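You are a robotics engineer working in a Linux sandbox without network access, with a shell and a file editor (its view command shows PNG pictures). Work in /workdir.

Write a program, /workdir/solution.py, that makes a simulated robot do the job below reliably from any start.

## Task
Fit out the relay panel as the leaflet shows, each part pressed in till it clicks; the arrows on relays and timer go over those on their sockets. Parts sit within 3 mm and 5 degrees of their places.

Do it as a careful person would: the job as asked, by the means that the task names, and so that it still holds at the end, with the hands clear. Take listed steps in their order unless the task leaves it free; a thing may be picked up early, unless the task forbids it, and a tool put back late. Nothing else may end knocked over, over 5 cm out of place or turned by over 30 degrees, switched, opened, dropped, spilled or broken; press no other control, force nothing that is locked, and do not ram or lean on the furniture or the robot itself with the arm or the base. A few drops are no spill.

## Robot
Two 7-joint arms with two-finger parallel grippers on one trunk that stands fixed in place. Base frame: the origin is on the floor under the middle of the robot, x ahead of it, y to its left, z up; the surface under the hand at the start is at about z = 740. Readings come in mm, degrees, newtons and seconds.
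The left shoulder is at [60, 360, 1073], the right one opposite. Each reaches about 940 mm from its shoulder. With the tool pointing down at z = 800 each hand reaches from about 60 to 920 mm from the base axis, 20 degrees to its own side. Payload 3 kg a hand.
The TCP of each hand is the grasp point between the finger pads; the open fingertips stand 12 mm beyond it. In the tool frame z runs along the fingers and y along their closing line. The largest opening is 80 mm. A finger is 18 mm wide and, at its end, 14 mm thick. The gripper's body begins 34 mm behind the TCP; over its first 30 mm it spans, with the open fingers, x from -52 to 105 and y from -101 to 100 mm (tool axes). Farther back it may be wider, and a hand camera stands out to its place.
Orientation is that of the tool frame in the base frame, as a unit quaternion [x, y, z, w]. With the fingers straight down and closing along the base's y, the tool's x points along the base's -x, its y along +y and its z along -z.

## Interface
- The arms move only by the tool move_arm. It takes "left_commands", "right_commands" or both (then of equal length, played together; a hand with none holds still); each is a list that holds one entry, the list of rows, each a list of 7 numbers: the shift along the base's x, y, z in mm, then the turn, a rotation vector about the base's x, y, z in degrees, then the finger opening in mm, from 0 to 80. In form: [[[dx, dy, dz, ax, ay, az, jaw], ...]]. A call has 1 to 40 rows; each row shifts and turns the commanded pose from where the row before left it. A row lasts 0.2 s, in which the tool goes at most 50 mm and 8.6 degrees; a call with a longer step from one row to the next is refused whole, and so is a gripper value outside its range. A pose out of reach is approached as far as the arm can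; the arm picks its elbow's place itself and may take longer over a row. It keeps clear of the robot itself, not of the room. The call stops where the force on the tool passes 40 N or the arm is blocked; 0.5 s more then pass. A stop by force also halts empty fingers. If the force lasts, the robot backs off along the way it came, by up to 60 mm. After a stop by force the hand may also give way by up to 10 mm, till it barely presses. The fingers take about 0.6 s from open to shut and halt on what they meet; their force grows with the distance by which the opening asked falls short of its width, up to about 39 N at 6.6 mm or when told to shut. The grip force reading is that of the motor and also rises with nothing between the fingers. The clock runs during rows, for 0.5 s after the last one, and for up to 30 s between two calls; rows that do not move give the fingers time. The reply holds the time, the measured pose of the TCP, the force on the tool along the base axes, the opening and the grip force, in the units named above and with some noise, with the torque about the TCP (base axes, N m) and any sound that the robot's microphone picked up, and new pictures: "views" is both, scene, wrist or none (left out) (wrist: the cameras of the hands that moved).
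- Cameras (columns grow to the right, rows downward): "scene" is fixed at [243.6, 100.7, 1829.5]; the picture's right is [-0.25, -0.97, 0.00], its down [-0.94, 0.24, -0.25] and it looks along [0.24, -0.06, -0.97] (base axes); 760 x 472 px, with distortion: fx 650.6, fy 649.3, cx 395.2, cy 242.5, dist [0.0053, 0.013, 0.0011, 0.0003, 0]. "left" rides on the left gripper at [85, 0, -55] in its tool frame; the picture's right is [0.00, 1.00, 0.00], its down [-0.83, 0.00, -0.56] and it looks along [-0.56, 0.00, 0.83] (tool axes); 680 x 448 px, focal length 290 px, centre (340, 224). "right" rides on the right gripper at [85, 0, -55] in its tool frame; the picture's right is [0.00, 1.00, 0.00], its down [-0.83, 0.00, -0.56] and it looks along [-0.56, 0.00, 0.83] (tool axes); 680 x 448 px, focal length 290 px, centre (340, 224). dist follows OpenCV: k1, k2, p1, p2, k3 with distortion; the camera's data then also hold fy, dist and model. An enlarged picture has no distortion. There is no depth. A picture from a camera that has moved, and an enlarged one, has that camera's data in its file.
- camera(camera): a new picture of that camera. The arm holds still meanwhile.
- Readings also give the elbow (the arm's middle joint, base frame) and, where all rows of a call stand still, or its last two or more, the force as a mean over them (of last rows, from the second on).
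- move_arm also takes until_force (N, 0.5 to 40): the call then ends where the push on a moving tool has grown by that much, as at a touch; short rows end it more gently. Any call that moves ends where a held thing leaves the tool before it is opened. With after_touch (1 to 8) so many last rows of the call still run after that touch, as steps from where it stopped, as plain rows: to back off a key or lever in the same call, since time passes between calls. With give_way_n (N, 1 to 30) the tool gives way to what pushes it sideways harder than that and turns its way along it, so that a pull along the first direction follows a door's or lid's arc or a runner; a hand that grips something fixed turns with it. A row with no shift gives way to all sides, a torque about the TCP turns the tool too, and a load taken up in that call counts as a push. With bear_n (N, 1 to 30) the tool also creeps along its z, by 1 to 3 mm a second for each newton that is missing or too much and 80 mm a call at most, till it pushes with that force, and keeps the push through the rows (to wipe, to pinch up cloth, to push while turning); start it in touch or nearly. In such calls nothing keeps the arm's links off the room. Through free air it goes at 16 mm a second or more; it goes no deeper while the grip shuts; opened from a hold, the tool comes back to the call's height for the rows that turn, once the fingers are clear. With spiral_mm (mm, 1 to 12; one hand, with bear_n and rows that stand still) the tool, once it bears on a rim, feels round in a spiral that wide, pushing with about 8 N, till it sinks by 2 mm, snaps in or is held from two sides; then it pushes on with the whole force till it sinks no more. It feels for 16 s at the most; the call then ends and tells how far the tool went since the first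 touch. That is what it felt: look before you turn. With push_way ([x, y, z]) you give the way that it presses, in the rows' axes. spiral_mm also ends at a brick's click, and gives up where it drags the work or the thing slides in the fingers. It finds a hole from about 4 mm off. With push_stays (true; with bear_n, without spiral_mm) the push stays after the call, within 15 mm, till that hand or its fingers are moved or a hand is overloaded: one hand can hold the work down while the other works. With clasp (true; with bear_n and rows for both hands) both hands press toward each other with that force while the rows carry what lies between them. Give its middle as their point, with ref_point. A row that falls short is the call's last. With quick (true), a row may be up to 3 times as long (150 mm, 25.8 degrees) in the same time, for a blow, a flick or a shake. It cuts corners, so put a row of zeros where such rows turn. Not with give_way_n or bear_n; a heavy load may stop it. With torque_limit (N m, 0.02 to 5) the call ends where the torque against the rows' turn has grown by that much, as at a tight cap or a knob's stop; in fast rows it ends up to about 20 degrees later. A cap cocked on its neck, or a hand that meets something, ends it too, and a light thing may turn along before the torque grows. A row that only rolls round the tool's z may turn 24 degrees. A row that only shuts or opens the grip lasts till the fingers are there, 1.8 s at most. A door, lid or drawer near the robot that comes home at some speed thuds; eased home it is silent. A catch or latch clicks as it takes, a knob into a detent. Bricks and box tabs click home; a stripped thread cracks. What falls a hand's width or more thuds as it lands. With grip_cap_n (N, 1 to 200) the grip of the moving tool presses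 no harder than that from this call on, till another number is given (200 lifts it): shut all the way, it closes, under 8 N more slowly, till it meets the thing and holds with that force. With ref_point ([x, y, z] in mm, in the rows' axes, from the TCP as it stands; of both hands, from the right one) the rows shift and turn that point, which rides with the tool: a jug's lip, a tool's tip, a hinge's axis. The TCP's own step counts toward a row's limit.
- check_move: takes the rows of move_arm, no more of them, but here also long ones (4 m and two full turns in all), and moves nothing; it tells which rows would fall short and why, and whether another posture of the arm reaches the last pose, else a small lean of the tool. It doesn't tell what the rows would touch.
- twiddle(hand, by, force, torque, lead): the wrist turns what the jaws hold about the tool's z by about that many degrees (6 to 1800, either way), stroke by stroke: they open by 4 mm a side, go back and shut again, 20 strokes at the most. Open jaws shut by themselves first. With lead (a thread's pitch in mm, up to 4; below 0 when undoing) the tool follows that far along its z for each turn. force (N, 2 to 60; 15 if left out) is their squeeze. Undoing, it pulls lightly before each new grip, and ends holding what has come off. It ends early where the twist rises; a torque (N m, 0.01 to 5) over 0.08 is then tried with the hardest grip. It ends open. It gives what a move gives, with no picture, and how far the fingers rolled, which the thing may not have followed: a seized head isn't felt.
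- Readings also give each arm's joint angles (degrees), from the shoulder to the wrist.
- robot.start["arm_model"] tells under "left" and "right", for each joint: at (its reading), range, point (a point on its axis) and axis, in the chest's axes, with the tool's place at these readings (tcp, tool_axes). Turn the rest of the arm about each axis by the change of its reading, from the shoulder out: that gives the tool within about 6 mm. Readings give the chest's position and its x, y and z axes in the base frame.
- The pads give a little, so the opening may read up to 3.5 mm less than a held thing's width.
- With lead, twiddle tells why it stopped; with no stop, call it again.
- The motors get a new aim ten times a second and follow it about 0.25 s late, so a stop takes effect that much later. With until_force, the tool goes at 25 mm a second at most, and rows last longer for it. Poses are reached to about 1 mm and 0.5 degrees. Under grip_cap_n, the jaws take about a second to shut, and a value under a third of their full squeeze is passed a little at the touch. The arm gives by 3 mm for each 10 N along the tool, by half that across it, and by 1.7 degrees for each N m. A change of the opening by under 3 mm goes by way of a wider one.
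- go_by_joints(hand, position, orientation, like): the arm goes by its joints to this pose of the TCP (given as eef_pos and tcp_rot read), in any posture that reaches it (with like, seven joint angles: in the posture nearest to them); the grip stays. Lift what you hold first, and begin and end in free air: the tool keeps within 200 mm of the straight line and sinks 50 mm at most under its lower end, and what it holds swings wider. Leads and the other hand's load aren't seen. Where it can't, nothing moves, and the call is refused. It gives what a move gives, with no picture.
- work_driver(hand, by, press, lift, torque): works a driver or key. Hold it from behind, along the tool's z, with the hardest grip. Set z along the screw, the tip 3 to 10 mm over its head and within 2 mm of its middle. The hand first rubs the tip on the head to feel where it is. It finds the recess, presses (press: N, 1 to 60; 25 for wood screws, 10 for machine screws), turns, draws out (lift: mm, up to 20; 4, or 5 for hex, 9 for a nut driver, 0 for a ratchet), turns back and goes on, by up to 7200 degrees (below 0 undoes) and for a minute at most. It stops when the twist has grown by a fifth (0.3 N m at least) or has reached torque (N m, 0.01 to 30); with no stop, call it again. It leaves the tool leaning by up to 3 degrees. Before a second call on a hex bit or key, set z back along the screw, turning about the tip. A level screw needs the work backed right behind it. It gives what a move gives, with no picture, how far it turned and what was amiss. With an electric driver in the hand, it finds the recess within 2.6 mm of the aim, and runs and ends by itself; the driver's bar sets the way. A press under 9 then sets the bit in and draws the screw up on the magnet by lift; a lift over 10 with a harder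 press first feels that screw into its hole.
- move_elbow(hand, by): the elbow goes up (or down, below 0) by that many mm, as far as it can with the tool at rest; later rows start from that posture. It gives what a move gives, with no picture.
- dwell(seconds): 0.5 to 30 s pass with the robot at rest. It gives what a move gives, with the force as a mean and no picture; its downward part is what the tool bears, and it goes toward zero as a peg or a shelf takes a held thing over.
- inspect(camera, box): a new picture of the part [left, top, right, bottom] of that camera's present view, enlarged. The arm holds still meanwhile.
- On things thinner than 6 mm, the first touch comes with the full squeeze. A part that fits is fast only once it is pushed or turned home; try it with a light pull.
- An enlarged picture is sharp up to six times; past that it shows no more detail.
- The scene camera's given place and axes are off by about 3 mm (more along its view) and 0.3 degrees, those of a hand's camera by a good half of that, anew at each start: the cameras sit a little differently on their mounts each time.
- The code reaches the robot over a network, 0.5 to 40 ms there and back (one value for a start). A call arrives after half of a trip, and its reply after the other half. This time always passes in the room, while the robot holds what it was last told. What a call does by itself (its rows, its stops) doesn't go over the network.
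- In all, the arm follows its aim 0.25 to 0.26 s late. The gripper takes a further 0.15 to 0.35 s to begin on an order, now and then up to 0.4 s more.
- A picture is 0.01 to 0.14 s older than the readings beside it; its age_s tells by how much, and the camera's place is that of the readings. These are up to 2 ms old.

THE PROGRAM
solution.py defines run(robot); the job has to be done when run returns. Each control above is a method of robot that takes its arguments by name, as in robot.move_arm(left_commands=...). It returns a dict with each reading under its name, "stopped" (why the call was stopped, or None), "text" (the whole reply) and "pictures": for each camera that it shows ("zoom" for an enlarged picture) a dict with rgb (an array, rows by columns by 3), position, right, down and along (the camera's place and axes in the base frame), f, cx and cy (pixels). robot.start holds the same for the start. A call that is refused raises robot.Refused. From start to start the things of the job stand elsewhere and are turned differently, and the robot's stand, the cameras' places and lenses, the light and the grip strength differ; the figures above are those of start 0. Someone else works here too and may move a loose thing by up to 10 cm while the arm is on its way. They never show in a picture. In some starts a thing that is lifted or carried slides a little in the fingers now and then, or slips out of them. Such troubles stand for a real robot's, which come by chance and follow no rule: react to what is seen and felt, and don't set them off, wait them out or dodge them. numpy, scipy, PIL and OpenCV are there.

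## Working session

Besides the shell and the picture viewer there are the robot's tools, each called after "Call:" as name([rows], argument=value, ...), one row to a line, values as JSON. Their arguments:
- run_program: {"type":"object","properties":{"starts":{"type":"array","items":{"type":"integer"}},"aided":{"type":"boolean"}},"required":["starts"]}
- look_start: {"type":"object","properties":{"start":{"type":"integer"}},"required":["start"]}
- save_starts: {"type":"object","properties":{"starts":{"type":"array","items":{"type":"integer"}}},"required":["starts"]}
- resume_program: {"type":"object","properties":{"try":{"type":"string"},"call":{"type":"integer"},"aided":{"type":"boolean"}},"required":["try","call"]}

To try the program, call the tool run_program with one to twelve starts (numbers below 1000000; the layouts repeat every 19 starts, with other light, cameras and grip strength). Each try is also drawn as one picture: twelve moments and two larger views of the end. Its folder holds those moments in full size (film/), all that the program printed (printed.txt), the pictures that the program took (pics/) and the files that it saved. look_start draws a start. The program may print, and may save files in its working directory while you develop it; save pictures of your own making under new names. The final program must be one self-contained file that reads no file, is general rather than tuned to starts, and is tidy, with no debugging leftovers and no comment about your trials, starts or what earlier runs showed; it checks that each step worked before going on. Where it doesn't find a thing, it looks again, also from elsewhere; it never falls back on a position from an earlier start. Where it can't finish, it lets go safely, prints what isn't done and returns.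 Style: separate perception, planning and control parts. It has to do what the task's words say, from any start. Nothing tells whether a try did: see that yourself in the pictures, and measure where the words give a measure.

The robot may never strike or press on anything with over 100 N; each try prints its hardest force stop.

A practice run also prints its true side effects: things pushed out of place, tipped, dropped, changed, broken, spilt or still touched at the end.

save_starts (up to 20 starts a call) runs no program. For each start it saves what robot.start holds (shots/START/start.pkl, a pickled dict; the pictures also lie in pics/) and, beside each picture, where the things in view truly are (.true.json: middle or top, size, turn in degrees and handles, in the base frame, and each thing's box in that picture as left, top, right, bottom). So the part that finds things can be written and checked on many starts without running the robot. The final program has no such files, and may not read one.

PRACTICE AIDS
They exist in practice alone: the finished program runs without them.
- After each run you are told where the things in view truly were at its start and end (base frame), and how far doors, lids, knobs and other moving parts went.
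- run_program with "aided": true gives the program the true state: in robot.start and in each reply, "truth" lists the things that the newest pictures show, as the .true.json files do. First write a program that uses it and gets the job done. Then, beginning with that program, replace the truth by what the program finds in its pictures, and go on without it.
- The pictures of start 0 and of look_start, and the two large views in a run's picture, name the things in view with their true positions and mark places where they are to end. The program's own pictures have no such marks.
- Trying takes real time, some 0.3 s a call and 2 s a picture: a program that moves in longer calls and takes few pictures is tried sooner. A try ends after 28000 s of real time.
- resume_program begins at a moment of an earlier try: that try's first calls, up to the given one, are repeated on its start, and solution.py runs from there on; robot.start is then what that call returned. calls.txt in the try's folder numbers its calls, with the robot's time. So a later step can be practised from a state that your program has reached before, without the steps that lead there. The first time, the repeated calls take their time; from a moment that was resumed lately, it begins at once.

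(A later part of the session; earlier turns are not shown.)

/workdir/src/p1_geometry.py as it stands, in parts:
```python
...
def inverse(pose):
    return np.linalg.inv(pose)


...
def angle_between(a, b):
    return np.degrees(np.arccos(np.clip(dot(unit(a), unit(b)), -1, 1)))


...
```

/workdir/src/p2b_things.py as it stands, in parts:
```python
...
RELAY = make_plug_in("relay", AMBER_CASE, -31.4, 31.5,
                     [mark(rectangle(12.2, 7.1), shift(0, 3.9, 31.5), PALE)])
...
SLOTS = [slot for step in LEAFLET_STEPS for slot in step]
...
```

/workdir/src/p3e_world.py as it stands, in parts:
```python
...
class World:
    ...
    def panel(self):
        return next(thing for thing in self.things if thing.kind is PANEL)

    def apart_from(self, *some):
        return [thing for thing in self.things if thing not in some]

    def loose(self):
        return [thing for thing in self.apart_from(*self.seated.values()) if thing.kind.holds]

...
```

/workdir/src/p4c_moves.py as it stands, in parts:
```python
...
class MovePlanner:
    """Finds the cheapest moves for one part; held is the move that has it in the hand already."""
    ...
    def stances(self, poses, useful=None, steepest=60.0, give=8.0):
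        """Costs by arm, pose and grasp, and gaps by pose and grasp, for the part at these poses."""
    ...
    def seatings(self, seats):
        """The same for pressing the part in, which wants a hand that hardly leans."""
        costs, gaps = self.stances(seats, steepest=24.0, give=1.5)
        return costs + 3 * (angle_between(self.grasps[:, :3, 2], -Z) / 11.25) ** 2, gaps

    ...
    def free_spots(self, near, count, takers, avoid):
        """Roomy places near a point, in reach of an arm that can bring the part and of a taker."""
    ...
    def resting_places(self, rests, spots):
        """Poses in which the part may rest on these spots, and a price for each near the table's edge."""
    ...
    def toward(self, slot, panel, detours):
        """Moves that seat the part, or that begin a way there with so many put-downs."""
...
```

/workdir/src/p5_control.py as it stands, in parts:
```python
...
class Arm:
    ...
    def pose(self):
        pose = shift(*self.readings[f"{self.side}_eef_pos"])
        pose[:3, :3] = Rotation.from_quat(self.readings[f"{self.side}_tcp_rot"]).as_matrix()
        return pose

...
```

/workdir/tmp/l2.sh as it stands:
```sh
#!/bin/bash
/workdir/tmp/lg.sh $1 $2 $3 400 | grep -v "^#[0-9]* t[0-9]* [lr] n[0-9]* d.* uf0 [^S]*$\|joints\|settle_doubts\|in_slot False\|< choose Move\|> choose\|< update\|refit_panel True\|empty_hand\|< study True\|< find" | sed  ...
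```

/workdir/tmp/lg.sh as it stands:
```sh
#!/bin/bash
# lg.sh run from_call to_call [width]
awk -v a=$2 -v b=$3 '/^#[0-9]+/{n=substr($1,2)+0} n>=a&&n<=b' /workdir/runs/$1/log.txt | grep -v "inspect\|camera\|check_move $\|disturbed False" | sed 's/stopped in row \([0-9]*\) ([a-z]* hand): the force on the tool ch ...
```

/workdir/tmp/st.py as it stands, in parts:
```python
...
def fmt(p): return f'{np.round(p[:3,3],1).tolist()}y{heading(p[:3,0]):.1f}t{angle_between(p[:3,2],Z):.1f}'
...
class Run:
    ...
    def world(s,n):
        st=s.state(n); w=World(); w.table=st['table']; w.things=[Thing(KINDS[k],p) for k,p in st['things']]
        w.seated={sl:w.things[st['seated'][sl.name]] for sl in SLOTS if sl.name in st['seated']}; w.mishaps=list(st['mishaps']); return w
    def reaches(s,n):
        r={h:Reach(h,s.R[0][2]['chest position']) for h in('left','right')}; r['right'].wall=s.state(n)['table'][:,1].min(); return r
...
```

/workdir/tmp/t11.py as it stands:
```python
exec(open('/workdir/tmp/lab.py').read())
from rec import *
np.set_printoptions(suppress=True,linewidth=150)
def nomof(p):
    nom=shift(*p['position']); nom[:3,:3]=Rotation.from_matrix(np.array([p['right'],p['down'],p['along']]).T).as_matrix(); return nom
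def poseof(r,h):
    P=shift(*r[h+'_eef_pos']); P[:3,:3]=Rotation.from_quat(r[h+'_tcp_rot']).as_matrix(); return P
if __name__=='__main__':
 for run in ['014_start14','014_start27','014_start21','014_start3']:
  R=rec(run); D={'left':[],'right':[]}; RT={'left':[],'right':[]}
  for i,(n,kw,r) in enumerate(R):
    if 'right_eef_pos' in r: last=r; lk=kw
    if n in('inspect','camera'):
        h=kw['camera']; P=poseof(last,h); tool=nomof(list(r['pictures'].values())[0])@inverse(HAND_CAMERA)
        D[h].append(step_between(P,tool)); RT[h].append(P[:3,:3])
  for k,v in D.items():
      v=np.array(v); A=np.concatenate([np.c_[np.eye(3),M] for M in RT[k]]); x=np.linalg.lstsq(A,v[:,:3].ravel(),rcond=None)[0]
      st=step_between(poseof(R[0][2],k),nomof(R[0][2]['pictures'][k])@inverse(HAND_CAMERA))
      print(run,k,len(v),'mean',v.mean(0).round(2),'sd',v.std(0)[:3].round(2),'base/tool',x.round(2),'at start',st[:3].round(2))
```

```bash
cd /workdir; tmp/l2.sh 019_start38 585 690 200 | grep -v "check_move\|> study\|> look_round" | head -60; echo; tmp/l2.sh 019_start49 215 272 200 | grep -v "check_move\|> study\|> look_round" | head -50
```

```text
#586 t958 r n3 d[0.0, 0.0, -14.6] uf6 -> [619.9, -272.1, 808.7] F[-0.2, -1.0, 0.2] w79.9 
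< hover S(green plug@[619.8, -273.5, 754.4]y-38.4t0.0 c0.92 e0.83)
#589 t961 r n2 d[-0.4, -0.3, -4.8] uf5 -> [620.0, -272.2, 803.9] F[0.4, 0.4, -0.5] w31.3 
#590 t963 r n6 d[-0.1, -0.4, -21.9] uf5 -> [620.2, -273.5, 782.2] F[0.5, 0.1, -0.4] w31.3 
#591 t965 r n8 d[-0.1, 0.0, -14.9] uf5 -> [620.5, -273.7, 767.0] F[0.6, -0.4, 0.4] w31.3 
#593 t968 r n8 d[0.0, 0.0, 22.0] uf20 -> [619.6, -273.3, 789.6] F[0.5, 0.0, 0.5] w14.5 
PRINT green plug X1: the hand was stopped on its way
#597 t974 r n7 d[0.0, 0.0, 31.3] uf10 -> [619.8, -274.1, 869.3] F[-0.9, 0.5, 0.5] w0.0 
< examine S(green plug@[621.2, -272.1, 755.0]y-38.3t5.2 c0.71 e0.70) 
< examine S(green plug@[620.5, -272.7, 754.3]y-38.4t0.0 c0.90 e0.91) 
> pick Move(green plug@[620.5, -272.7, 754.3]y-38.4t0.0 right grasp[0.0, 0.0, 13.0] lean0.0 w15.0 gap8.0 sk0 rel8.0 -> [519.9, -70.5, 768.3]y-89.6t0.0 green plug X1 c3.2)
#631 t1021 r n3 d[0.0, 0.0, -14.7] uf6 -> [620.1, -273.4, 809.1] F[0.6, -0.1, 0.0] w79.8 
< hover S(green plug@[620.1, -272.9, 754.3]y-38.8t0.0 c0.90 e0.84)
#634 t1024 r n2 d[-0.2, 0.0, -4.9] uf5 -> [620.2, -273.0, 803.8] F[-1.0, -0.9, -0.3] w30.9 
#635 t1026 r n6 d[-0.0, 0.0, -21.8] uf5 -> [620.1, -273.9, 782.6] F[-0.3, -0.2, -0.1] w30.9 
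#636 t1028 r n8 d[0.0, 0.3, -15.1] uf5 -> [620.7, -272.9, 767.0] F[0.3, -0.4, 0.2] w30.9 
#638 t1032 r n8 d[0.0, 0.0, 22.0] uf20 -> [620.5, -273.1, 790.3] F[0.3, 0.3, 0.5] w14.5 
#641 t1038 r n4 d[0.0, 0.0, -16.0] uf6 -> [519.6, -70.8, 823.4] F[-0.5, 0.1, -0.3] w4.4 
PRINT green plug X1: the green plug is not in the fingers
#643 t1041 r n10 d[0.0, 0.0, 46.5] uf10 -> [520.0, -70.3, 870.5] F[-0.2, 0.1, -1.0] w0.0 
< examine S(green plug@[542.8, -64.5, 756.3]y86.4t114.5 c0.66 e0.42) 
< examine S(green plug@[558.3, -77.7, 728.2]y91.3t162.5 c0.86 e0.93) 
! choose no way is seen to bring a green plug
PRINT green plug X1: no way is seen to bring a green plug
< examine S(green plug@[519.1, -75.2, 780.2]y89.6t169.9 c0.68 e0.63) 

< examine S(fuse cover@[549.5, 225.1, 775.1]y67.1t0.0 c0.58 e0.82) 
> pick Move(fuse cover@[549.5, 225.1, 775.1]y67.1t0.0 right grasp[0.0, 0.0, 22.0] lean0.0 w13.6 gap8.0 sk0 rel8.0 -> [636.0, -2.5, 779.3]y-87.3t0.0 fuse cover c0.0)
< hover S(fuse cover@[549.0, 225.1, 775.1]y66.8t0.0 c0.84 e0.82)
#224 t334 r n2 d[-0.4, -0.0, -5.0] uf5 -> [549.2, 225.8, 834.4] F[-0.6, -0.2, 0.1] w29.6 
#225 t335 r n6 d[-0.0, -0.2, -22.1] uf5 -> [549.7, 224.6, 811.4] F[0.2, 0.1, 0.1] w29.6 
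#226 t337 r n8 d[-0.2, 0.1, -14.8] uf5 -> [549.8, 225.1, 797.7] F[-0.2, -0.6, 0.3] w29.6 
#228 t341 r n8 d[0.0, 0.0, 22.0] uf20 -> [549.8, 225.8, 819.5] F[-0.1, -0.1, 0.2] w5.6 
! pick the fuse cover is not in the fingers
PRINT fuse cover: the fuse cover is not in the fingers
#230 t345 r n11 d[0.0, 0.0, 50.5] uf10 -> [549.9, 226.0, 870.6] F[-1.0, 0.7, -0.2] w0.0 
< examine S(fuse cover@[548.5, 224.0, 774.6]y65.7t0.0 c0.51 e0.84) 
< examine S(fuse cover@[548.6, 223.3, 774.9]y65.5t0.0 c0.56 e0.85) 
> pick Move(fuse cover@[548.6, 223.3, 774.9]y65.5t0.0 right grasp[0.0, 8.0, 22.0] lean0.0 w13.6 gap8.0 sk0 rel8.0 -> [637.5, -2.6, 779.3]y-87.6t0.0 fuse cover c6.0)
< hover S(fuse cover@[548.3, 223.4, 774.9]y65.4t0.0 c0.85 e0.80)
#263 t387 r n2 d[-0.3, 0.1, -5.0] uf5 -> [540.2, 228.1, 835.3] F[0.3, 0.5, -0.7] w29.4 
#264 t389 r n6 d[0.2, -0.4, -22.4] uf5 -> [540.1, 229.2, 812.0] F[-0.2, 0.1, 0.4] w29.4 
#265 t391 r n8 d[0.9, -2.4, -15.1] uf5 -> [541.9, 224.5, 796.7] F[0.0, 0.7, 0.6] w29.4 
#267 t395 r n8 d[0.0, 0.0, 22.0] uf20 -> [542.6, 225.0, 819.3] F[0.0, -0.1, -1.3] w13.4 
PRINT fuse cover: the hand was stopped on its way
#272 t401 r n2 d[0.0, 0.0, 9.8] uf10 -> [568.2, 167.2, 869.4] F[-0.5, -0.2, -0.8] w0.0 
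```

```bash
cd /workdir; cat src/p3c_edges.py src/p3d_find.py
```

```text
# ======================================================================================
# Perception: fine poses from edges
# ======================================================================================

class EdgeMatch:
    """The edges that a view shows near those of a shape at a given pose."""

    CANDIDATES = 4

    def __init__(self, view, shape, pose, reach, others=()):
        self.view = view
        index = np.flatnonzero(shape.seen_from(carry(inverse(pose), view.eye)))
        points = carry(pose, shape.points[index])
        usable = view.contains(view.project(points)[0], 4) & ~view.blocked(points, others)
        self.index, points = index[usable], points[usable]
        self.points = shape.points[self.index]
        self.pixels, depth = view.project(points)
        self.scale = view.focal / depth
        tangents = view.project(points + shape.tangents[self.index] @ pose[:3, :3].T)[0] - self.pixels
        self.across = unit(tangents) @ [[0, 1], [-1, 0]]
        self.weights = shape.weights[self.index] * np.linalg.norm(tangents, axis=1) / self.scale
        self.offsets = self.strengths = np.zeros((len(points), self.CANDIDATES))
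        if len(points):
            self.search(int(np.ceil(reach * np.median(self.scale))) + 3, shape.edge[self.index])

    def search(self, half, edge):
        """Keeps the strongest steps of colour on a line across each sample."""
        line = self.pixels[:, None] + np.arange(-half, half + 1)[:, None] * self.across[:, None]
        profile = sample(self.view.shades, line[..., 0], line[..., 1])
        slope = profile[:, 2:] - profile[:, :-2]
        same_edge = (edge[1:] == edge[:-1])[:, None, None]
        previous = np.r_[slope[:1], np.where(same_edge, slope[:-1], slope[1:])]
        following = np.r_[np.where(same_edge, slope[1:], slope[:-1]), slope[-1:]]
        step = np.linalg.norm(0.5 * slope + 0.25 * (previous + following), axis=2)
        before, middle, after = step[:, :-2], step[:, 1:-1], step[:, 2:]
        peaks = np.where((middle > before) & (middle >= after), middle, 0)
        places = np.arange(2 - half, half - 1) + 0.5 * (after - before) / np.maximum(
            2 * middle - before - after, 1e-6) * (peaks > 0)
        best = np.argsort(-peaks, axis=1)[:, :self.CANDIDATES]
        peaks = np.take_along_axis(peaks, best, 1)
        self.offsets = np.take_along_axis(places, best, 1)
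        self.strengths = peaks ** 2 / (peaks ** 2 + 0.1 ** 2)

    def displacement(self, pose):
        """How far, in pixels, the samples lie across their edges with the shape at this pose."""
        return np.sum((self.view.project(carry(pose, self.points))[0] - self.pixels) * self.across, 1)

    def pull(self, displacement, width):
        """The shift in mm that the picture asks of each sample, and how well it is supported."""
        misses = self.offsets - displacement[:, None]
        spread = np.maximum(width * self.scale, 0.8)[:, None]
        affinity = self.strengths * np.exp(-0.5 * (misses / spread) ** 2)
        total = affinity.sum(axis=1)
        return (affinity * misses).sum(axis=1) / (total + 1e-9) / self.scale, total / (total + 0.25)


def align(matches, arrange, stiffness, widths, slack=None):
    """Finds the parameters for which the edges agree; arrange(parameters) gives the shape's pose.

    Each parameter is drawn toward slack (zero if left out) with its stiffness.
    """
    count = len(stiffness)
    slack = np.zeros(count) if slack is None else slack
    columns = []
    for nudge in 0.05 * np.eye(count):
        pose = arrange(nudge)
        columns.append([match.displacement(pose) / 0.05 for match in matches])
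    jacobians = [np.stack(column, 1) for column in zip(*columns)]
    parameters = np.zeros(count)
    for width in np.repeat(widths, 3):
        normal, right = np.diag(stiffness), stiffness * (slack - parameters)
        for match, jacobian in zip(matches, jacobians):
            wanted, support = match.pull(jacobian @ parameters, width)
            metric = jacobian / match.scale[:, None]
            weighted = metric * (support * match.weights)[:, None]
            normal, right = normal + weighted.T @ metric, right + weighted.T @ wanted
        parameters = parameters + np.linalg.solve(normal, right)
    return parameters


def edge_support(matches, pose, width=0.4):
    """The share of the shape's visible edges that the pictures confirm."""
    found = sum(np.sum(m.pull(m.displacement(pose), width)[1] * m.weights) for m in matches)
    return found / (0.8 * sum(m.weights.sum() for m in matches) + 1.0)


FREE = np.eye(6)
ON_TABLE, UP_OR_DOWN = FREE[[0, 1, 5]], FREE[[2]]


def fit_edges(views, shape, pose, reach=3.0, freedom=FREE, others=(), stiffness=0.02):
    """Refines a pose along the given steps (rows of freedom). Gives it and its edge support."""
    start = pose
    while True:
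        matches = [EdgeMatch(view, shape, pose, 1.5 * reach, others) for view in views]
        widths = np.maximum(reach * np.array([0.6, 0.42, 0.3]), 0.25)
        slack = np.linalg.pinv(freedom.T) @ step_between(pose, start)
        change = align(matches, lambda p, pose=pose: stepped(pose, p @ freedom),
                       np.full(len(freedom), stiffness), widths, slack)
        pose = stepped(pose, change @ freedom)
        if reach < 1.0:
            return pose, edge_support(matches, pose)
        reach *= 0.5


def fit_mount(views, shape, pose, others=()):
    """Finds how the camera sits on its mount from views of a shape that lies on the table."""
    mount = np.eye(4)
    for reach in (5.0, 3.0, 1.5, 0.8):
        def arrange(parameters, mount=mount, pose=pose):
            for view in views:
                view.pose = view.nominal @ stepped(mount, parameters[:6])
            return stepped(pose, parameters[6:] @ ON_TABLE)

        matches = [EdgeMatch(view, shape, arrange(np.zeros(9)), 1.5 * reach, others) for view in views]
        slack = np.r_[step_between(mount, np.eye(4)), np.zeros(3)]
        change = align(matches, arrange, np.array([0.3] * 3 + [30.0] * 3 + [0.01] * 3),
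                       np.maximum(reach * np.array([0.6, 0.42, 0.3]), 0.25), slack)
        mount, pose = stepped(mount, change[:6]), arrange(change)
    return mount, pose, edge_support(matches, pose)
# ======================================================================================
# Perception: finding things
# ======================================================================================

@dataclass
class Sighting:
    thing: Thing
    colours: float  # agreement of the colours
    edges: float  # support by the edges

    @property
    def convincing(self):
        """Good enough for a thing that was searched for."""
        return self.colours > 0.15 and self.edges > 0.4 and self.colours + self.edges > 0.85

    @property
    def borne_out(self):
        """Good enough for a thing that was expected there."""
        return self.convincing or self.edges > 0.8 or (self.edges > 0.65 and self.colours > -0.2)


def tidied(kind, pose):
    """The pose with a slight lean taken out, and a round fuse rolled so that its z is up."""
    if kind is FUSE and abs(pose[2, 0]) < 0.95:
        pose = pose @ turn(X, heading([pose[2, 2], -pose[2, 1]]))
    return levelled(pose) if gap_between(pose, levelled(pose))[1] < 2.5 else pose


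def plausibility(thing, known):
    """A bonus for a part that rests on something, and a smaller one if it is the right way up."""
    points = carry(thing.pose, thing.kind.skin)
    ground = np.max([np.full(len(points), TABLE)] + [t.top_at(points) for t in known if t.kind.flat], axis=0)
    gaps = points[:, 2] - ground
    afloat, sunk = gaps.min(), -np.percentile(gaps, 3)
    return 0.06 * thing.pose[2, 2] - 0.04 * np.clip(max(afloat, sunk) - 2.5, 0, 6)


def refine(evidence, pose, reach=3.0, freedom=None):
    """Fits the edges of the evidence's kind near a pose."""
    kind = evidence.kind
    if freedom is None:
        freedom = FREE if kind.holds else ON_TABLE
    views = [view for view in evidence.views
             if view.contains(view.project(pose[:3, 3])[0], 0 if kind.holds else -150)]
    screens = [thing for thing in evidence.known if not thing.kind.flat or thing.kind is PANEL and kind.holds]
    pose, support = fit_edges(views, kind.shape, pose, reach, freedom, screens)
    return Sighting(Thing(kind, tidied(kind, pose)), evidence.agreement(pose), support)


def examine(evidence, seed, restarts=0):
    """The best fit near a seed, among all the ways that the thing may lie."""
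    def favoured(poses, within):
        values = [evidence.agreement(pose) for pose in poses]
        return [pose for pose, value in zip(poses, values) if value >= max(values) - within]

    def merit(sighting):
        return sighting.colours + 1.5 * sighting.edges + plausibility(sighting.thing, evidence.known)

    def or_lookalike(sighting):
        pose = sighting.thing.pose
        variants = [evidence.climb([pose @ t], np.full(6, 2.0), 6) for t in kind.lookalikes[1:]]
        return max([sighting] + [refine(evidence, p, 4.0) for p in favoured([pose] + variants, 0.3)], key=merit)

    def jolted(pose):
        lookalike = kind.lookalikes[chance.integers(len(kind.lookalikes))]
        return stepped(pose @ lookalike, chance.normal(size=6) * [3, 3, 4, 2, 2, 2])

    def tumbled(pose):
        starts = [stepped(pose, np.r_[0, 0, 0, way]) for way in Rotation.random(8, chance).as_rotvec(degrees=True)]
        return evidence.climb(starts, [5, 5, 5, 20, 20, 20], 16)

    kind, chance = evidence.kind, evidence.chance
    level = [evidence.search(seed, rest) for rest in kind.rests]
    if not kind.holds:
        poses = favoured([level[0] @ lookalike for lookalike in kind.lookalikes], 0.3)
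        return max((refine(evidence, pose, 6.0) for pose in poses), key=lambda s: s.colours + s.edges)
    leaning = [evidence.climb([pose] * 4, [3, 3, 3, 10, 10, 6]) for pose in favoured(level, 0.25)]
    poses = level[:1] + favoured(level + leaning, 0.15)
    best = or_lookalike(max((refine(evidence, pose, 4.0) for pose in poses), key=merit))
    for attempt in range(restarts):
        if best.edges > 0.84 - 0.1 * attempt / restarts or best.colours < 0:
            break
        rival = refine(evidence, (tumbled if attempt % 4 else jolted)(best.thing.pose), 5.5)
        if merit(rival) > merit(best) + 0.02:
            best = or_lookalike(rival)
    return best


def find(kinds, count, views, known, table):
    """Up to count further things that the views show, and the doubtful sightings beside them.

    The kinds are alternatives of one colour.
    """
    evidences = [Evidence(kind, views, known, table) for kind in kinds if count]
    found, doubtful, tried = [], [], []
    while len(found) < count and len(tried) < count + 3:
        seed = evidences[0].seed(tried)
        if seed is None:
            break
        tried.append(seed)
        sighting = max((examine(evidence, seed) for evidence in evidences), key=lambda s: s.edges)
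        (found if sighting.convincing else doubtful).append(sighting)
        for evidence in evidences if sighting.convincing else []:
            evidence.explain(sighting.thing)
    return found, doubtful
```

```bash
cd /workdir; cat src/p3a_view.py src/p3b_search.py
```

```text
# ======================================================================================
# Perception: pictures
# ======================================================================================

HAND_CAMERA = np.array([[0.0, -0.8267, -0.5626, 85.0],
                        [1.0, 0.0, 0.0, 0.0],
                        [0.0, -0.5626, 0.8267, -55.0],
                        [0.0, 0.0, 0.0, 1.0]])

# Each hue as a stretch in the plane of log(red / green) and log(blue / green), less the mat's.
HUES = {MAT: [(0, 0), (0.08, 0.02)], GREY: [(0.24, 0.14), (0.33, 0.06)],
        WOOD: [(0.39, -0.08), (0.42, -0.13)], RED: [(0.75, 0.06), (1.6, 0.05)],
        ORANGE: [(0.76, -0.25), (1.05, -0.95)], AMBER: [(0.5, -0.32), (0.75, -1.6)],
        BLUE: [(0.1, 0.42), (-0.4, 0.75)], GREEN: [(-0.2, -0.3), (-1.1, -0.6)]}
HUE_STEP, HUE_CELLS = 0.02, 200


def hue_chart():
    """The nearest hue for each cell of that plane."""
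    steps = (np.arange(HUE_CELLS) - HUE_CELLS // 2 + 0.5) * HUE_STEP
    cells, distances = grid(steps, steps), []
    for start, end in np.array(list(HUES.values())):
        along = np.clip((cells - start) @ (end - start) / np.sum((end - start) ** 2), 0, 1)
        distances.append(np.linalg.norm(cells - start - along[:, None] * (end - start), axis=1))
    return np.array(list(HUES), np.uint8)[np.argmin(distances, axis=0)].reshape(HUE_CELLS, HUE_CELLS)


HUE_CHART = hue_chart()


def mat_tone(pictures):
    """The colour of the table's green mat in one camera's pictures, as logarithms."""
    tones = np.log(np.concatenate([p["rgb"][::5, ::5].reshape(-1, 3) for p in pictures]) + 4.0)
    red, green, blue = tones.T
    greenish = tones[(green - red > 0.14) & (green - blue > 0.0) & (green > 3.7)]
    if len(greenish) < 0.02 * len(tones):
        raise Trouble("the table is not in view")
    return np.median(greenish - greenish[:, 1:2], axis=0) + np.median(greenish[:, 1])


def colour_labels(rgb, tone):
    red, green, blue = cv2.split(np.log(cv2.GaussianBlur(rgb, (0, 0), 0.7) + 4) - tone.astype(np.float32))
    rows, columns = (np.clip((channel - green) / HUE_STEP + HUE_CELLS // 2, 0, HUE_CELLS - 1).astype(int)
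                     for channel in (red, blue))
    labels = HUE_CHART[rows, columns]
    light = np.maximum(green, np.maximum(red - 0.3, blue - 0.12))
    labels[(labels == GREY) & (blue - red > -0.125) & (light > -0.8) & (light < 0.15)] = SMOKY
    labels[(labels == GREY) & (light > 0.0)] = WHITE
    labels[(labels == WOOD) & (light < -0.25)] = BROWN
    dull = (labels == GREY) | (labels == BROWN) | (labels == MAT)
    labels[dull & (light < np.where(labels == GREY, -0.8, -1.1)) | (light < -1.7)] = DARK
    return labels


def sample(image, u, v):
    """Values of an image between its pixels; u and v are arrays of two dimensions."""
    return cv2.remap(image, u.astype(np.float32), v.astype(np.float32), cv2.INTER_LINEAR,
                     borderMode=cv2.BORDER_REPLICATE)


def screened(points, eye, things):
    """Which points lie behind one of the things."""
    result = np.zeros(len(points), bool)
    for thing in things:
        back = inverse(thing.pose)
        result |= hidden(thing.kind.bulk, carry(back, points), carry(back, eye))
    return result


class View:
    """A hand camera's picture, with where the camera and the fingers were."""

    def __init__(self, picture, opening, tone, mount=np.eye(4)):
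        rgb = np.asarray(picture["rgb"], np.float32)
        self.size = np.array(rgb.shape[1::-1])
        self.focal = float(picture["f"])
        self.centre = np.array([picture["cx"], picture["cy"]]) - 0.5
        axes = np.array([picture["right"], picture["down"], picture["along"]]).T
        self.nominal = shift(*picture["position"])
        self.nominal[:3, :3] = Rotation.from_matrix(axes).as_matrix()
        self.pose = self.nominal @ mount
        self.tool = self.nominal @ inverse(HAND_CAMERA)
        self.fingers = finger_blocks(opening)
        self.shades = np.log(cv2.GaussianBlur(rgb, (0, 0), 1.0) + 25)
        self.labels = colour_labels(rgb, tone)
        for solid in self.fingers:
            self.labels[self.silhouette(solid, self.tool, 2.0)] = UNKNOWN
        self.labels[[0, -1]] = self.labels[:, [0, -1]] = UNKNOWN

    @property
    def eye(self):
        return self.pose[:3, 3]

    def project(self, points):
        """Pixels and depths of points of the base frame."""
        local = (points - self.eye) @ self.pose[:3, :3]
        depth = np.maximum(local[..., 2], 1.0)
        return self.centre + self.focal * local[..., :2] / depth[..., None], depth

    def on_table(self, pixels):
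        """Where the rays through pixels meet the table's plane."""
        rays = np.c_[(pixels - self.centre) / self.focal, np.ones(len(pixels))] @ self.pose[:3, :3].T
        return self.eye + rays * ((TABLE - self.eye[2]) / np.minimum(rays[:, 2], -1e-3))[:, None]

    def contains(self, pixels, border=0.0):
        return np.all((pixels >= border) & (pixels <= self.size - 1 - border), axis=-1)

    def look_up(self, image, pixels):
        columns, rows = (np.clip(pixels[..., k] + 0.5, 0, self.size[k] - 1).astype(np.int32) for k in (0, 1))
        return image[rows, columns]

    def silhouette(self, solid, pose, margin):
        """The rows and columns of the pixels that a solid covers, with a margin in mm."""
        pixels, depth = self.project(carry(pose, solid.corners))
        rim = margin * self.focal / max(np.median(depth), 60.0)
        low, high = (np.clip(edge, 0, self.size).astype(int)
                     for edge in (pixels.min(axis=0) - rim, pixels.max(axis=0) + rim + 1))
        canvas = np.zeros((high - low)[::-1], np.uint8)
        if canvas.size:
            hull = cv2.convexHull(np.clip(np.rint(pixels - low), -3e4, 3e4).astype(np.int32))
            cv2.fillConvexPoly(canvas, hull, 1)
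            cv2.polylines(canvas, [hull], True, 1, max(1, round(2 * rim)))
        rows, columns = np.nonzero(canvas)
        return rows + low[1], columns + low[0]

    def blocked(self, points, things):
        """Which points lie behind a finger or one of the things."""
        back = inverse(self.tool)
        return hidden(self.fingers, carry(back, points), carry(back, self.eye)) | screened(points, self.eye, things)
# ======================================================================================
# Perception: rough poses from colours
# ======================================================================================

class Plan:
    """A grid over the table's plane."""

    LOW, HIGH = np.array([150.0, -810.0]), np.array([1200.0, 810.0])

    def __init__(self, cell):
        self.cell = cell
        self.shape = tuple(np.ceil((self.HIGH - self.LOW) / cell).astype(int))

    def index(self, points):
        return tuple(np.clip((points[..., k] - self.LOW[k]) / self.cell + 0.5, 0, self.shape[k] - 1).astype(np.int32)
                     for k in (0, 1))

    def place(self, index):
        return self.LOW + self.cell * np.asarray(index)

    def filled(self, outline):
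        canvas = np.zeros(self.shape, np.uint8)
        return cv2.fillConvexPoly(canvas, np.stack(self.index(outline)[::-1], 1), 1)

    def spread(self, view, image, height):
        """An image of a view as it falls on the level plane at this height."""
        corner = np.r_[self.LOW, height] - view.eye
        to_camera = view.pose[:3, :3].T @ np.c_[self.cell * Y, self.cell * X, corner]
        lens = np.array([[view.focal, 0, view.centre[0]], [0, view.focal, view.centre[1]], [0, 0, 1]])
        return cv2.warpPerspective(image, lens @ to_camera, self.shape[::-1], flags=cv2.WARP_INVERSE_MAP)


SURVEY_PLAN = Plan(3.0)
FARTHEST_PART = 1000.0  # no hand could fetch one from beyond this x


def table_outline(views):
    """The convex outline of the green mat."""
    green, other = (sum(SURVEY_PLAN.spread(view, test(view.labels).astype(np.float32), TABLE) for view in views)
                    for test in (lambda labels: labels == MAT, lambda labels: labels > MAT))
    mat = cv2.morphologyEx((green > 0.5 * other + 0.5).astype(np.uint8), cv2.MORPH_OPEN, np.ones((5, 5)))
    count, patches, stats, _ = cv2.connectedComponentsWithStats(mat)
    if count < 2:
        raise Trouble("the table is not in view")
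    areas = stats[1:, cv2.CC_STAT_AREA]
    cells = np.argwhere(np.isin(patches, 1 + np.flatnonzero(areas > 0.1 * areas.max())))
    return SURVEY_PLAN.place(cv2.convexHull(cells.astype(np.int32))[:, 0])


class Evidence:
    """What some views say of one kind of thing, once the known things are explained away."""

    def __init__(self, kind, views, known, table=None):
        self.kind, self.views, self.known = kind, views, list(known)
        self.table = np.ones(SURVEY_PLAN.shape, np.uint8) if table is None else SURVEY_PLAN.filled(table)
        self.chance = np.random.default_rng(len(views))
        self.labels = [view.labels.copy() for view in views]
        for view, labels in zip(views, self.labels):
            pixels = grid(*(np.arange(2, size, 4) for size in view.size[::-1]))[:, ::-1]
            beyond = 1 - self.table[SURVEY_PLAN.index(view.on_table(pixels))].reshape(-1, (view.size[0] + 1) // 4)
            beyond = cv2.dilate(cv2.resize(beyond, tuple(view.size)), np.ones((5, 5)))
            labels[beyond > 0] = UNKNOWN
        for thing in known:
            self.explain(thing)

    def explain(self, thing):
        for solid in thing.kind.bulk:
            if not thing.kind.flat:
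                covered = np.array(LABELS) > WOOD
                covered[[RED, BLUE, GREEN]] = thing.kind.liked[[RED, BLUE, GREEN]]
            else:
                covered = ((TIMBER if solid.colour is None else solid.colour) > 0) & self.kind.liked
            if covered.any():
                for view, labels in zip(self.views, self.labels):
                    where = view.silhouette(solid, thing.pose, 2.0)
                    labels[where] = np.where(covered[labels[where]], UNKNOWN, labels[where])

    def seed(self, tried):
        """The place, apart from those tried, where the kind's colour gathers most; None if none."""
        heights = np.array([8.0, 20.0, 32.0, 46.0, 62.0] if self.kind.holds else [12.0])
        blur = 3.0 if self.kind is FUSE else min(0.3 * self.kind.radius, 50.0)
        key = np.maximum(self.kind.key / self.kind.key.max(), -0.3 * (self.kind is not FUSE))
        images = [np.dstack([key[labels], labels != UNKNOWN]).astype(np.float32) for labels in self.labels]
        layers = []
        for height in heights:
            total = np.zeros((*SURVEY_PLAN.shape, 2), np.float32)
            for view, image in zip(self.views, images):
                total += SURVEY_PLAN.spread(view, image, TABLE + height)
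            layers.append(cv2.GaussianBlur(total[..., 0] / (total[..., 1] + 1), (0, 0), blur / SURVEY_PLAN.cell))
        strength = np.max(layers, axis=0) * self.table
        strength[round((FARTHEST_PART - Plan.LOW[0]) / SURVEY_PLAN.cell):] *= not self.kind.holds
        for place in tried:
            cv2.circle(strength, np.array(SURVEY_PLAN.index(place))[::-1], int((15 + 2 * blur) / SURVEY_PLAN.cell), 0, -1)
        if strength.max() < 0.04:
            return None
        peak = np.unravel_index(np.argmax(strength), strength.shape)
        return np.r_[SURVEY_PLAN.place(peak), TABLE + heights[np.argmax([layer[peak] for layer in layers])]]

    def weigh(self, poses):
        """For each pose, the area that agrees with it less the area that does not, and the area seen."""
        coat, poses = self.kind.coat, np.asarray(poses)
        rotations, origins = poses[:, :3, :3], poses[:, :3, 3]
        patch, lever = np.arange(len(coat.points)), np.sum(coat.normals * coat.points, axis=1)
        agreed, seen = np.zeros(len(poses)), np.zeros(len(poses))
        for view, labels in zip(self.views, self.labels):
            middle, distance = view.project(origins.mean(axis=0))
            if not view.contains(middle, -view.focal * self.kind.radius / distance):
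                continue
            eyes = np.einsum("nji,nj->ni", rotations, view.eye - origins).astype(np.float32)
            axes = (view.pose[:3, :3].T @ rotations).astype(np.float32)
            x, y, depth = np.moveaxis(axes @ coat.points.T - axes @ eyes[:, :, None], 1, 0)
            depth = np.maximum(depth, 20)
            found = view.look_up(labels, np.stack([x, y], -1) * (view.focal / depth)[..., None] + view.centre)
            area = np.maximum(eyes @ coat.normals.T - lever, 0) * (found != UNKNOWN) / (x * x + y * y + depth * depth) ** 1.5
            area *= np.sum((origins.mean(axis=0) - view.eye) ** 2)
            agreed += np.sum(area * coat.colours[patch, found], axis=1)
            seen += area @ coat.colours.max(axis=1)
        return agreed, seen

    def shows(self, pose):
        """Whether the views would show enough of the thing at this pose to judge by."""
        return self.weigh([pose])[1][0] > 0.6 * self.kind.radius ** 2

    def agreement(self, pose):
        """From -1 to 1: how well the colours bear a pose out; near 0 where little of it shows."""
        agreed, seen = self.weigh([pose])
        return agreed[0] / (seen[0] + 0.1 * self.kind.radius ** 2)

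    def climb(self, poses, spread, rounds=12, tries=12):
        """The best pose reached from any of these by random steps that shrink."""
        poses = np.array(poses)
        for size in np.geomspace(1.0, 0.12, rounds):
            shape = len(poses), tries, 6
            steps = size * np.array(spread) * self.chance.normal(size=shape) * (self.chance.random(shape) < 0.6)
            steps[:, 0] = 0
            trials = np.repeat(poses[:, None], tries, axis=1)
            turns = Rotation.from_rotvec(steps[..., 3:].reshape(-1, 3), degrees=True).as_matrix()
            trials[..., :3, :3] = turns.reshape(-1, tries, 3, 3) @ trials[..., :3, :3]
            trials[..., :3, 3] += steps[..., :3]
            merits = self.weigh(trials.reshape(-1, 4, 4))[0].reshape(-1, tries)
            order = np.argsort(-merits.max(axis=1))[:max(3, int(0.75 * len(poses)))]
            poses = trials[order, merits[order].argmax(axis=1)]
        return poses[0]

    def search(self, seed, rest):
        """The pose near a seed that the colours favour for a thing that rests in this way."""
        kind = self.kind
        stride, rise = 0.2 * kind.radius, 4.0 * bool(kind.holds)
        floors = [TABLE, TABLE + 10, TABLE + 25] if kind.holds else [TABLE]
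        starts = [shift(*seed[:2], floor + kind.height_at_rest(rest)) @ turn(Z, yaw) @ rest
                  for floor in floors for yaw in kind.yaws]
        middle = self.climb(starts[::5], [stride, stride, rise, 0, 0, 20], 6)[:3, 3]
        starts = np.array([placed(start, middle) for start in starts[:len(kind.yaws)]])
        starts = starts[np.argsort(-self.weigh(starts)[0])[:12]]
        return self.climb(starts, [stride / 2, stride / 2, rise, 0, 0, 8])
```

```bash
cd /workdir; cat > tmp/t17.py <<'E'
exec(open('/workdir/tmp/st.py').read())
import time
for run,n,name,slot in [('018_start18',703,'relay',SLOTS[5]),('018_start12',1122,'orange plug',SLOTS[9]),('018_start16',896,'green plug',SLOTS[8])]:
    r=Run(run); w=r.world(n); R=r.reaches(n)
    print(run,'panel',fmt(w.panel.pose),[s.name for s in w.seated])
    for p in w.loose():
        if p.kind.name==name:
            t=time.time(); pl=MovePlanner(p,w.apart_from(p),w,R)
            k=np.argmin(pl.picks.min(0))
            print(' ',fmt(p.pose),'in panel',np.round(inverse(w.panel.pose)@p.pose,2)[:3].tolist(),'picks',np.isfinite(pl.picks).sum(1),pl.picks.min(),len(pl.grasps),round(time.time()-t,1))
            ok=np.isfinite(pl.picks).any(0)
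            print('   leans',sorted(set(np.round(angle_between(pl.grasps[ok][:,:3,2],-Z)).astype(int).tolist())))
E
OMP_NUM_THREADS=1 python3 tmp/t17.py
```

```text
018_start18 panel [638.9, -124.7, 740.0]y-88.4t0.0 ['middle fuse', 'back fuse', 'front fuse', 'fuse cover', 'relay K1', 'relay K2']
  [542.9, -29.0, 772.1]y-1.4t180.0 in panel [[0.05, 1.0, -0.0, -98.38], [1.0, -0.05, -0.0, -93.25], [-0.0, -0.0, -1.0, 32.11]] picks [112  67] 1.5000045853809674 1316 0.9
   leans [124, 135, 146, 157, 169, 180]
018_start12 panel [510.5, 84.1, 740.0]y-88.5t0.0 ['middle fuse', 'back fuse', 'front fuse', 'fuse cover', 'relay K1', 'relay K2', 'relay K3', 'timer', 'green plug X1']
  [511.3, -12.8, 753.4]y-97.2t89.0 in panel [[0.98, 0.16, -0.15, 96.91], [-0.15, -0.01, -0.99, -1.82], [-0.16, 0.99, 0.02, 13.41]] picks [0 0] inf 704 6.6
   leans []
018_start16 panel [516.2, -98.4, 740.0]y-82.9t0.0 ['middle fuse', 'back fuse', 'front fuse', 'fuse cover', 'relay K1', 'relay K2', 'relay K3', 'timer']
  [523.7, -203.3, 760.6]y145.3t117.5 in panel [[-0.67, -0.34, -0.66, 105.04], [-0.75, 0.31, 0.59, -5.44], [0.0, 0.89, -0.46, 20.59]] picks [0 0] inf 704 5.5
   leans []
```

```bash
cd /workdir; cat > tmp/t18.py <<'E'
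exec(open('/workdir/tmp/st.py').read())
import time
r=Run('018_start18'); n=703; w=r.world(n); R=r.reaches(n); slot=SLOTS[6]
print([ (t.kind.name,fmt(t.pose)) for t in w.loose()])
p=[p for p in w.loose() if p.kind is RELAY][0]
pl=MovePlanner(p,w.apart_from(p),w,R)
for d in range(3):
    t=time.time(); m=pl.toward(slot,w.panel,d); print(d,len(m),[(x.side,round(x.cost,1),fmt(x.goal)) for x in m[:4]],time.time()-t)
seats=[w.panel.pose@slot.seat]; s,g=pl.seatings(seats); print(np.isfinite(s).sum(axis=(1,2)))
E
OMP_NUM_THREADS=1 python3 tmp/t18.py; tmp/lg.sh 018_start18 660 720 200 | grep -v "^#[0-9]* t\|joints" | head -40
```

```text
[('timer', '[477.1, -293.0, 773.0]y165.2t0.0'), ('green plug', '[757.5, -422.3, 754.3]y116.1t0.0'), ('orange plug', '[472.7, -482.4, 754.5]y122.9t0.0'), ('relay', '[542.9, -29.0, 772.1]y-1.4t180.0')]
0 0 [] 0.05623769760131836
1 0 [] 7.0330259799957275
2 0 [] 8.963245391845703
[154 142]
< examine S(relay@[643.6, -577.7, 771.1]y-60.0t0.0 c0.78 e0.93)  [2.1s]
< study True  [17.4s]
< choose Move(relay@[643.6, -577.7, 771.1]y-60.0t0.0 right grasp[0.0, 0.0, 21.5] lean0.0 w34.0 gap8.0 sk0 rel8.0 -> [674.6, -177.8, 787.0]y-88.4t0.0 relay K2 c0.0)  [22.4s]
< in_slot False [643.6, -577.7, 771.1]y-60.0t0.0 seat [674.6, -177.8, 787.0]y-88.4t0.0 [0.0s]
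> pick Move(relay@[643.6, -577.7, 771.1]y-60.0t0.0 right grasp[0.0, 0.0, 21.5] lean0.0 w34.0 gap8.0 sk0 rel8.0 -> [674.6, -177.8, 787.0]y-88.4t0.0 relay K2 c0.0)
< hover S(relay@[643.6, -577.3, 771.1]y-59.9t0.0 c0.46 e0.90) from [643.6, -577.7, 771.1]y-60.0t0.0
< fit_in_hand S(relay@[674.6, -178.1, 829.1]y-88.0t0.4 c0.72 e0.93) from [674.5, -177.6, 829.0]y-88.0t0.4 [0.1s]
< refit_panel True panel@[638.9, -124.9, 740.0]y-88.4t0.0 [0.2s]
> choose_for_held relay K2
< choose_for_held Move(relay@[674.6, -178.1, 829.1]y-88.0t0.4 right grasp[0.3, -0.1, 21.5] lean0.0 w34.0 gap0.0 sk0 rel8.0 -> [674.5, -177.9, 787.0]y-88.4t0.0 relay K2 c0.0)  [1.7s]
> press_in
< fit_in_hand S(relay@[674.4, -178.2, 806.5]y-88.6t0.3 c0.69 e0.93) from [674.4, -178.2, 806.5]y-88.6t0.3 [0.3s]
< refit_panel True panel@[638.9, -124.7, 740.0]y-88.4t0.0 [0.4s]
< press_in True  [16.3s]
> let_go
> confirm relay@[674.4, -177.2, 786.2]y-88.5t0.0 relay K2
< glance S(relay@[674.5, -177.7, 786.3]y-88.4t0.0 c0.21 e0.93)
< in_slot True [674.5, -177.7, 786.3]y-88.4t0.0 seat [674.5, -177.7, 787.0]y-88.4t0.0 [0.0s]
PRINT relay K2: home
> fill relay K3
> choose relay K3
> study relay@[543.0, -28.9, 771.6]y-1.0t180.0
< examine S(relay@[542.9, -29.0, 772.1]y-1.4t180.0 c0.60 e0.94)  [2.7s]
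< study True  [27.8s]
! choose no way is seen to bring a relay
PRINT relay K3: no way is seen to bring a relay
> empty_hand
> look_round [543.0, -28.9, 771.6]
< update None leaflet@[966.6, -165.7, 740.0]y-82.7t0.0 | panel@[639.4, -125.3, 740.0]y-88.4t0.0 | fuse board@[606.2, 189.9, 740.0]y-89.4t0.0 | relay board@[624.9, -390.3, 740.0]y-90.0t0.0 | timer@[477
> settle_doubts
> choose relay K3
> study relay@[543.4, -29.1, 771.9]y-1.5t180.0
```

```bash
cd /workdir; cat >> tmp/t18.py <<'E'
near=(p.position+seats[0][:3,3])/2
spots=pl.free_spots(near,4,np.array([True,True]),[]); print(np.round(spots))
places,prices=pl.resting_places(RELAY.rests,spots); costs,gaps=pl.stances(places)
places=np.array(places); L=np.round(angle_between(pl.grasps[:,:3,2],-Z)).astype(int)
for nm,sel in [('up',places[:,2,2]>.9),('lying',abs(places[:,2,2])<.1),('down',places[:,2,2]<-.9)]:
    ok=np.isfinite(costs[:,sel]).any(axis=(0,1)); print(nm,sel.sum(),sorted(set(L[ok].tolist())))
ok=np.isfinite(pl.picks).any(0)
for k in np.flatnonzero(ok&(L<140)): print(L[k],np.round(pl.grasps[k][:3,3],1),np.round(pl.grasps[k][:3,2],2),pl.widths[k],np.round(pl.picks[:,k],1),np.isfinite(costs[:,abs(places[:,2,2])<.1,k]).sum())
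E
OMP_NUM_THREADS=1 python3 tmp/t18.py | tail -30
```

```text
2 0 [] 9.571528434753418
[154 142]
[[ 789. -189.  740.]
 [ 771. -126.  740.]
 [ 798. -252.  740.]
 [ 573.   54.  740.]]
up 48 [0, 11, 23, 34, 45, 56]
lying 156 [34, 45, 56, 68, 79, 90, 101, 112, 124, 135, 146]
down 48 [124, 135, 146, 157, 169, 180]
135 [-7.1  0.  10.4] [0.71 0.   0.71] 34.0 [2.5 inf] 0
135 [-2.8  0.   8.7] [0.71 0.   0.71] 34.0 [2.6 inf] 0
135 [-7.1  0.   4.4] [0.71 0.   0.71] 34.0 [3.3 inf] 0
135 [-2.8  0.   0.7] [0.71 0.   0.71] 34.0 [3.4 inf] 0
135 [-7.1  0.  -3.6] [0.71 0.   0.71] 34.0 [4.1 inf] 0
124 [-3.3  0.   9.3] [0.83 0.   0.56] 34.0 [6.4 inf] 3
124 [-8.3  0.   5.9] [0.83 0.   0.56] 34.0 [5.2 inf] 4
124 [-3.3  0.   1.3] [0.83 0.   0.56] 34.0 [4.9 inf] 3
124 [-8.3  0.  -2.1] [0.83 0.   0.56] 34.0 [5.1 inf] 4
135 [-7.1  0.  -3.6] [0.71 0.   0.71] 34.0 [6.8 inf] 5
135 [-11.3   0.    0.2] [0.71 0.   0.71] 34.0 [7.8 inf] 0
135 [-14.1   0.   -2.6] [0.71 0.   0.71] 34.0 [8.5 inf] 0
135 [-11.3   0.   -7.8] [0.71 0.   0.71] 34.0 [8.6 inf] 0
135 [-14.1   0.  -10.6] [0.71 0.   0.71] 34.0 [9.3 inf] 0
124 [-13.3   0.    2.6] [0.83 0.   0.56] 34.0 [9.2 inf] 4
124 [-16.6   0.    0.4] [0.83 0.   0.56] 34.0 [9.7 inf] 4
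124 [-13.3   0.   -5.4] [0.83 0.   0.56] 34.0 [9.2 inf] 4
124 [-16.6   0.   -7.6] [0.83 0.   0.56] 34.0 [9.8 inf] 4
135 [-14.1   0.   -2.6] [0.71 0.   0.71] 34.0 [11.2  inf] 5
135 [-11.3   0.   -7.8] [0.71 0.   0.71] 34.0 [9.8 inf] 5
135 [-14.1   0.  -10.6] [0.71 0.   0.71] 34.0 [10.5  inf] 5
```

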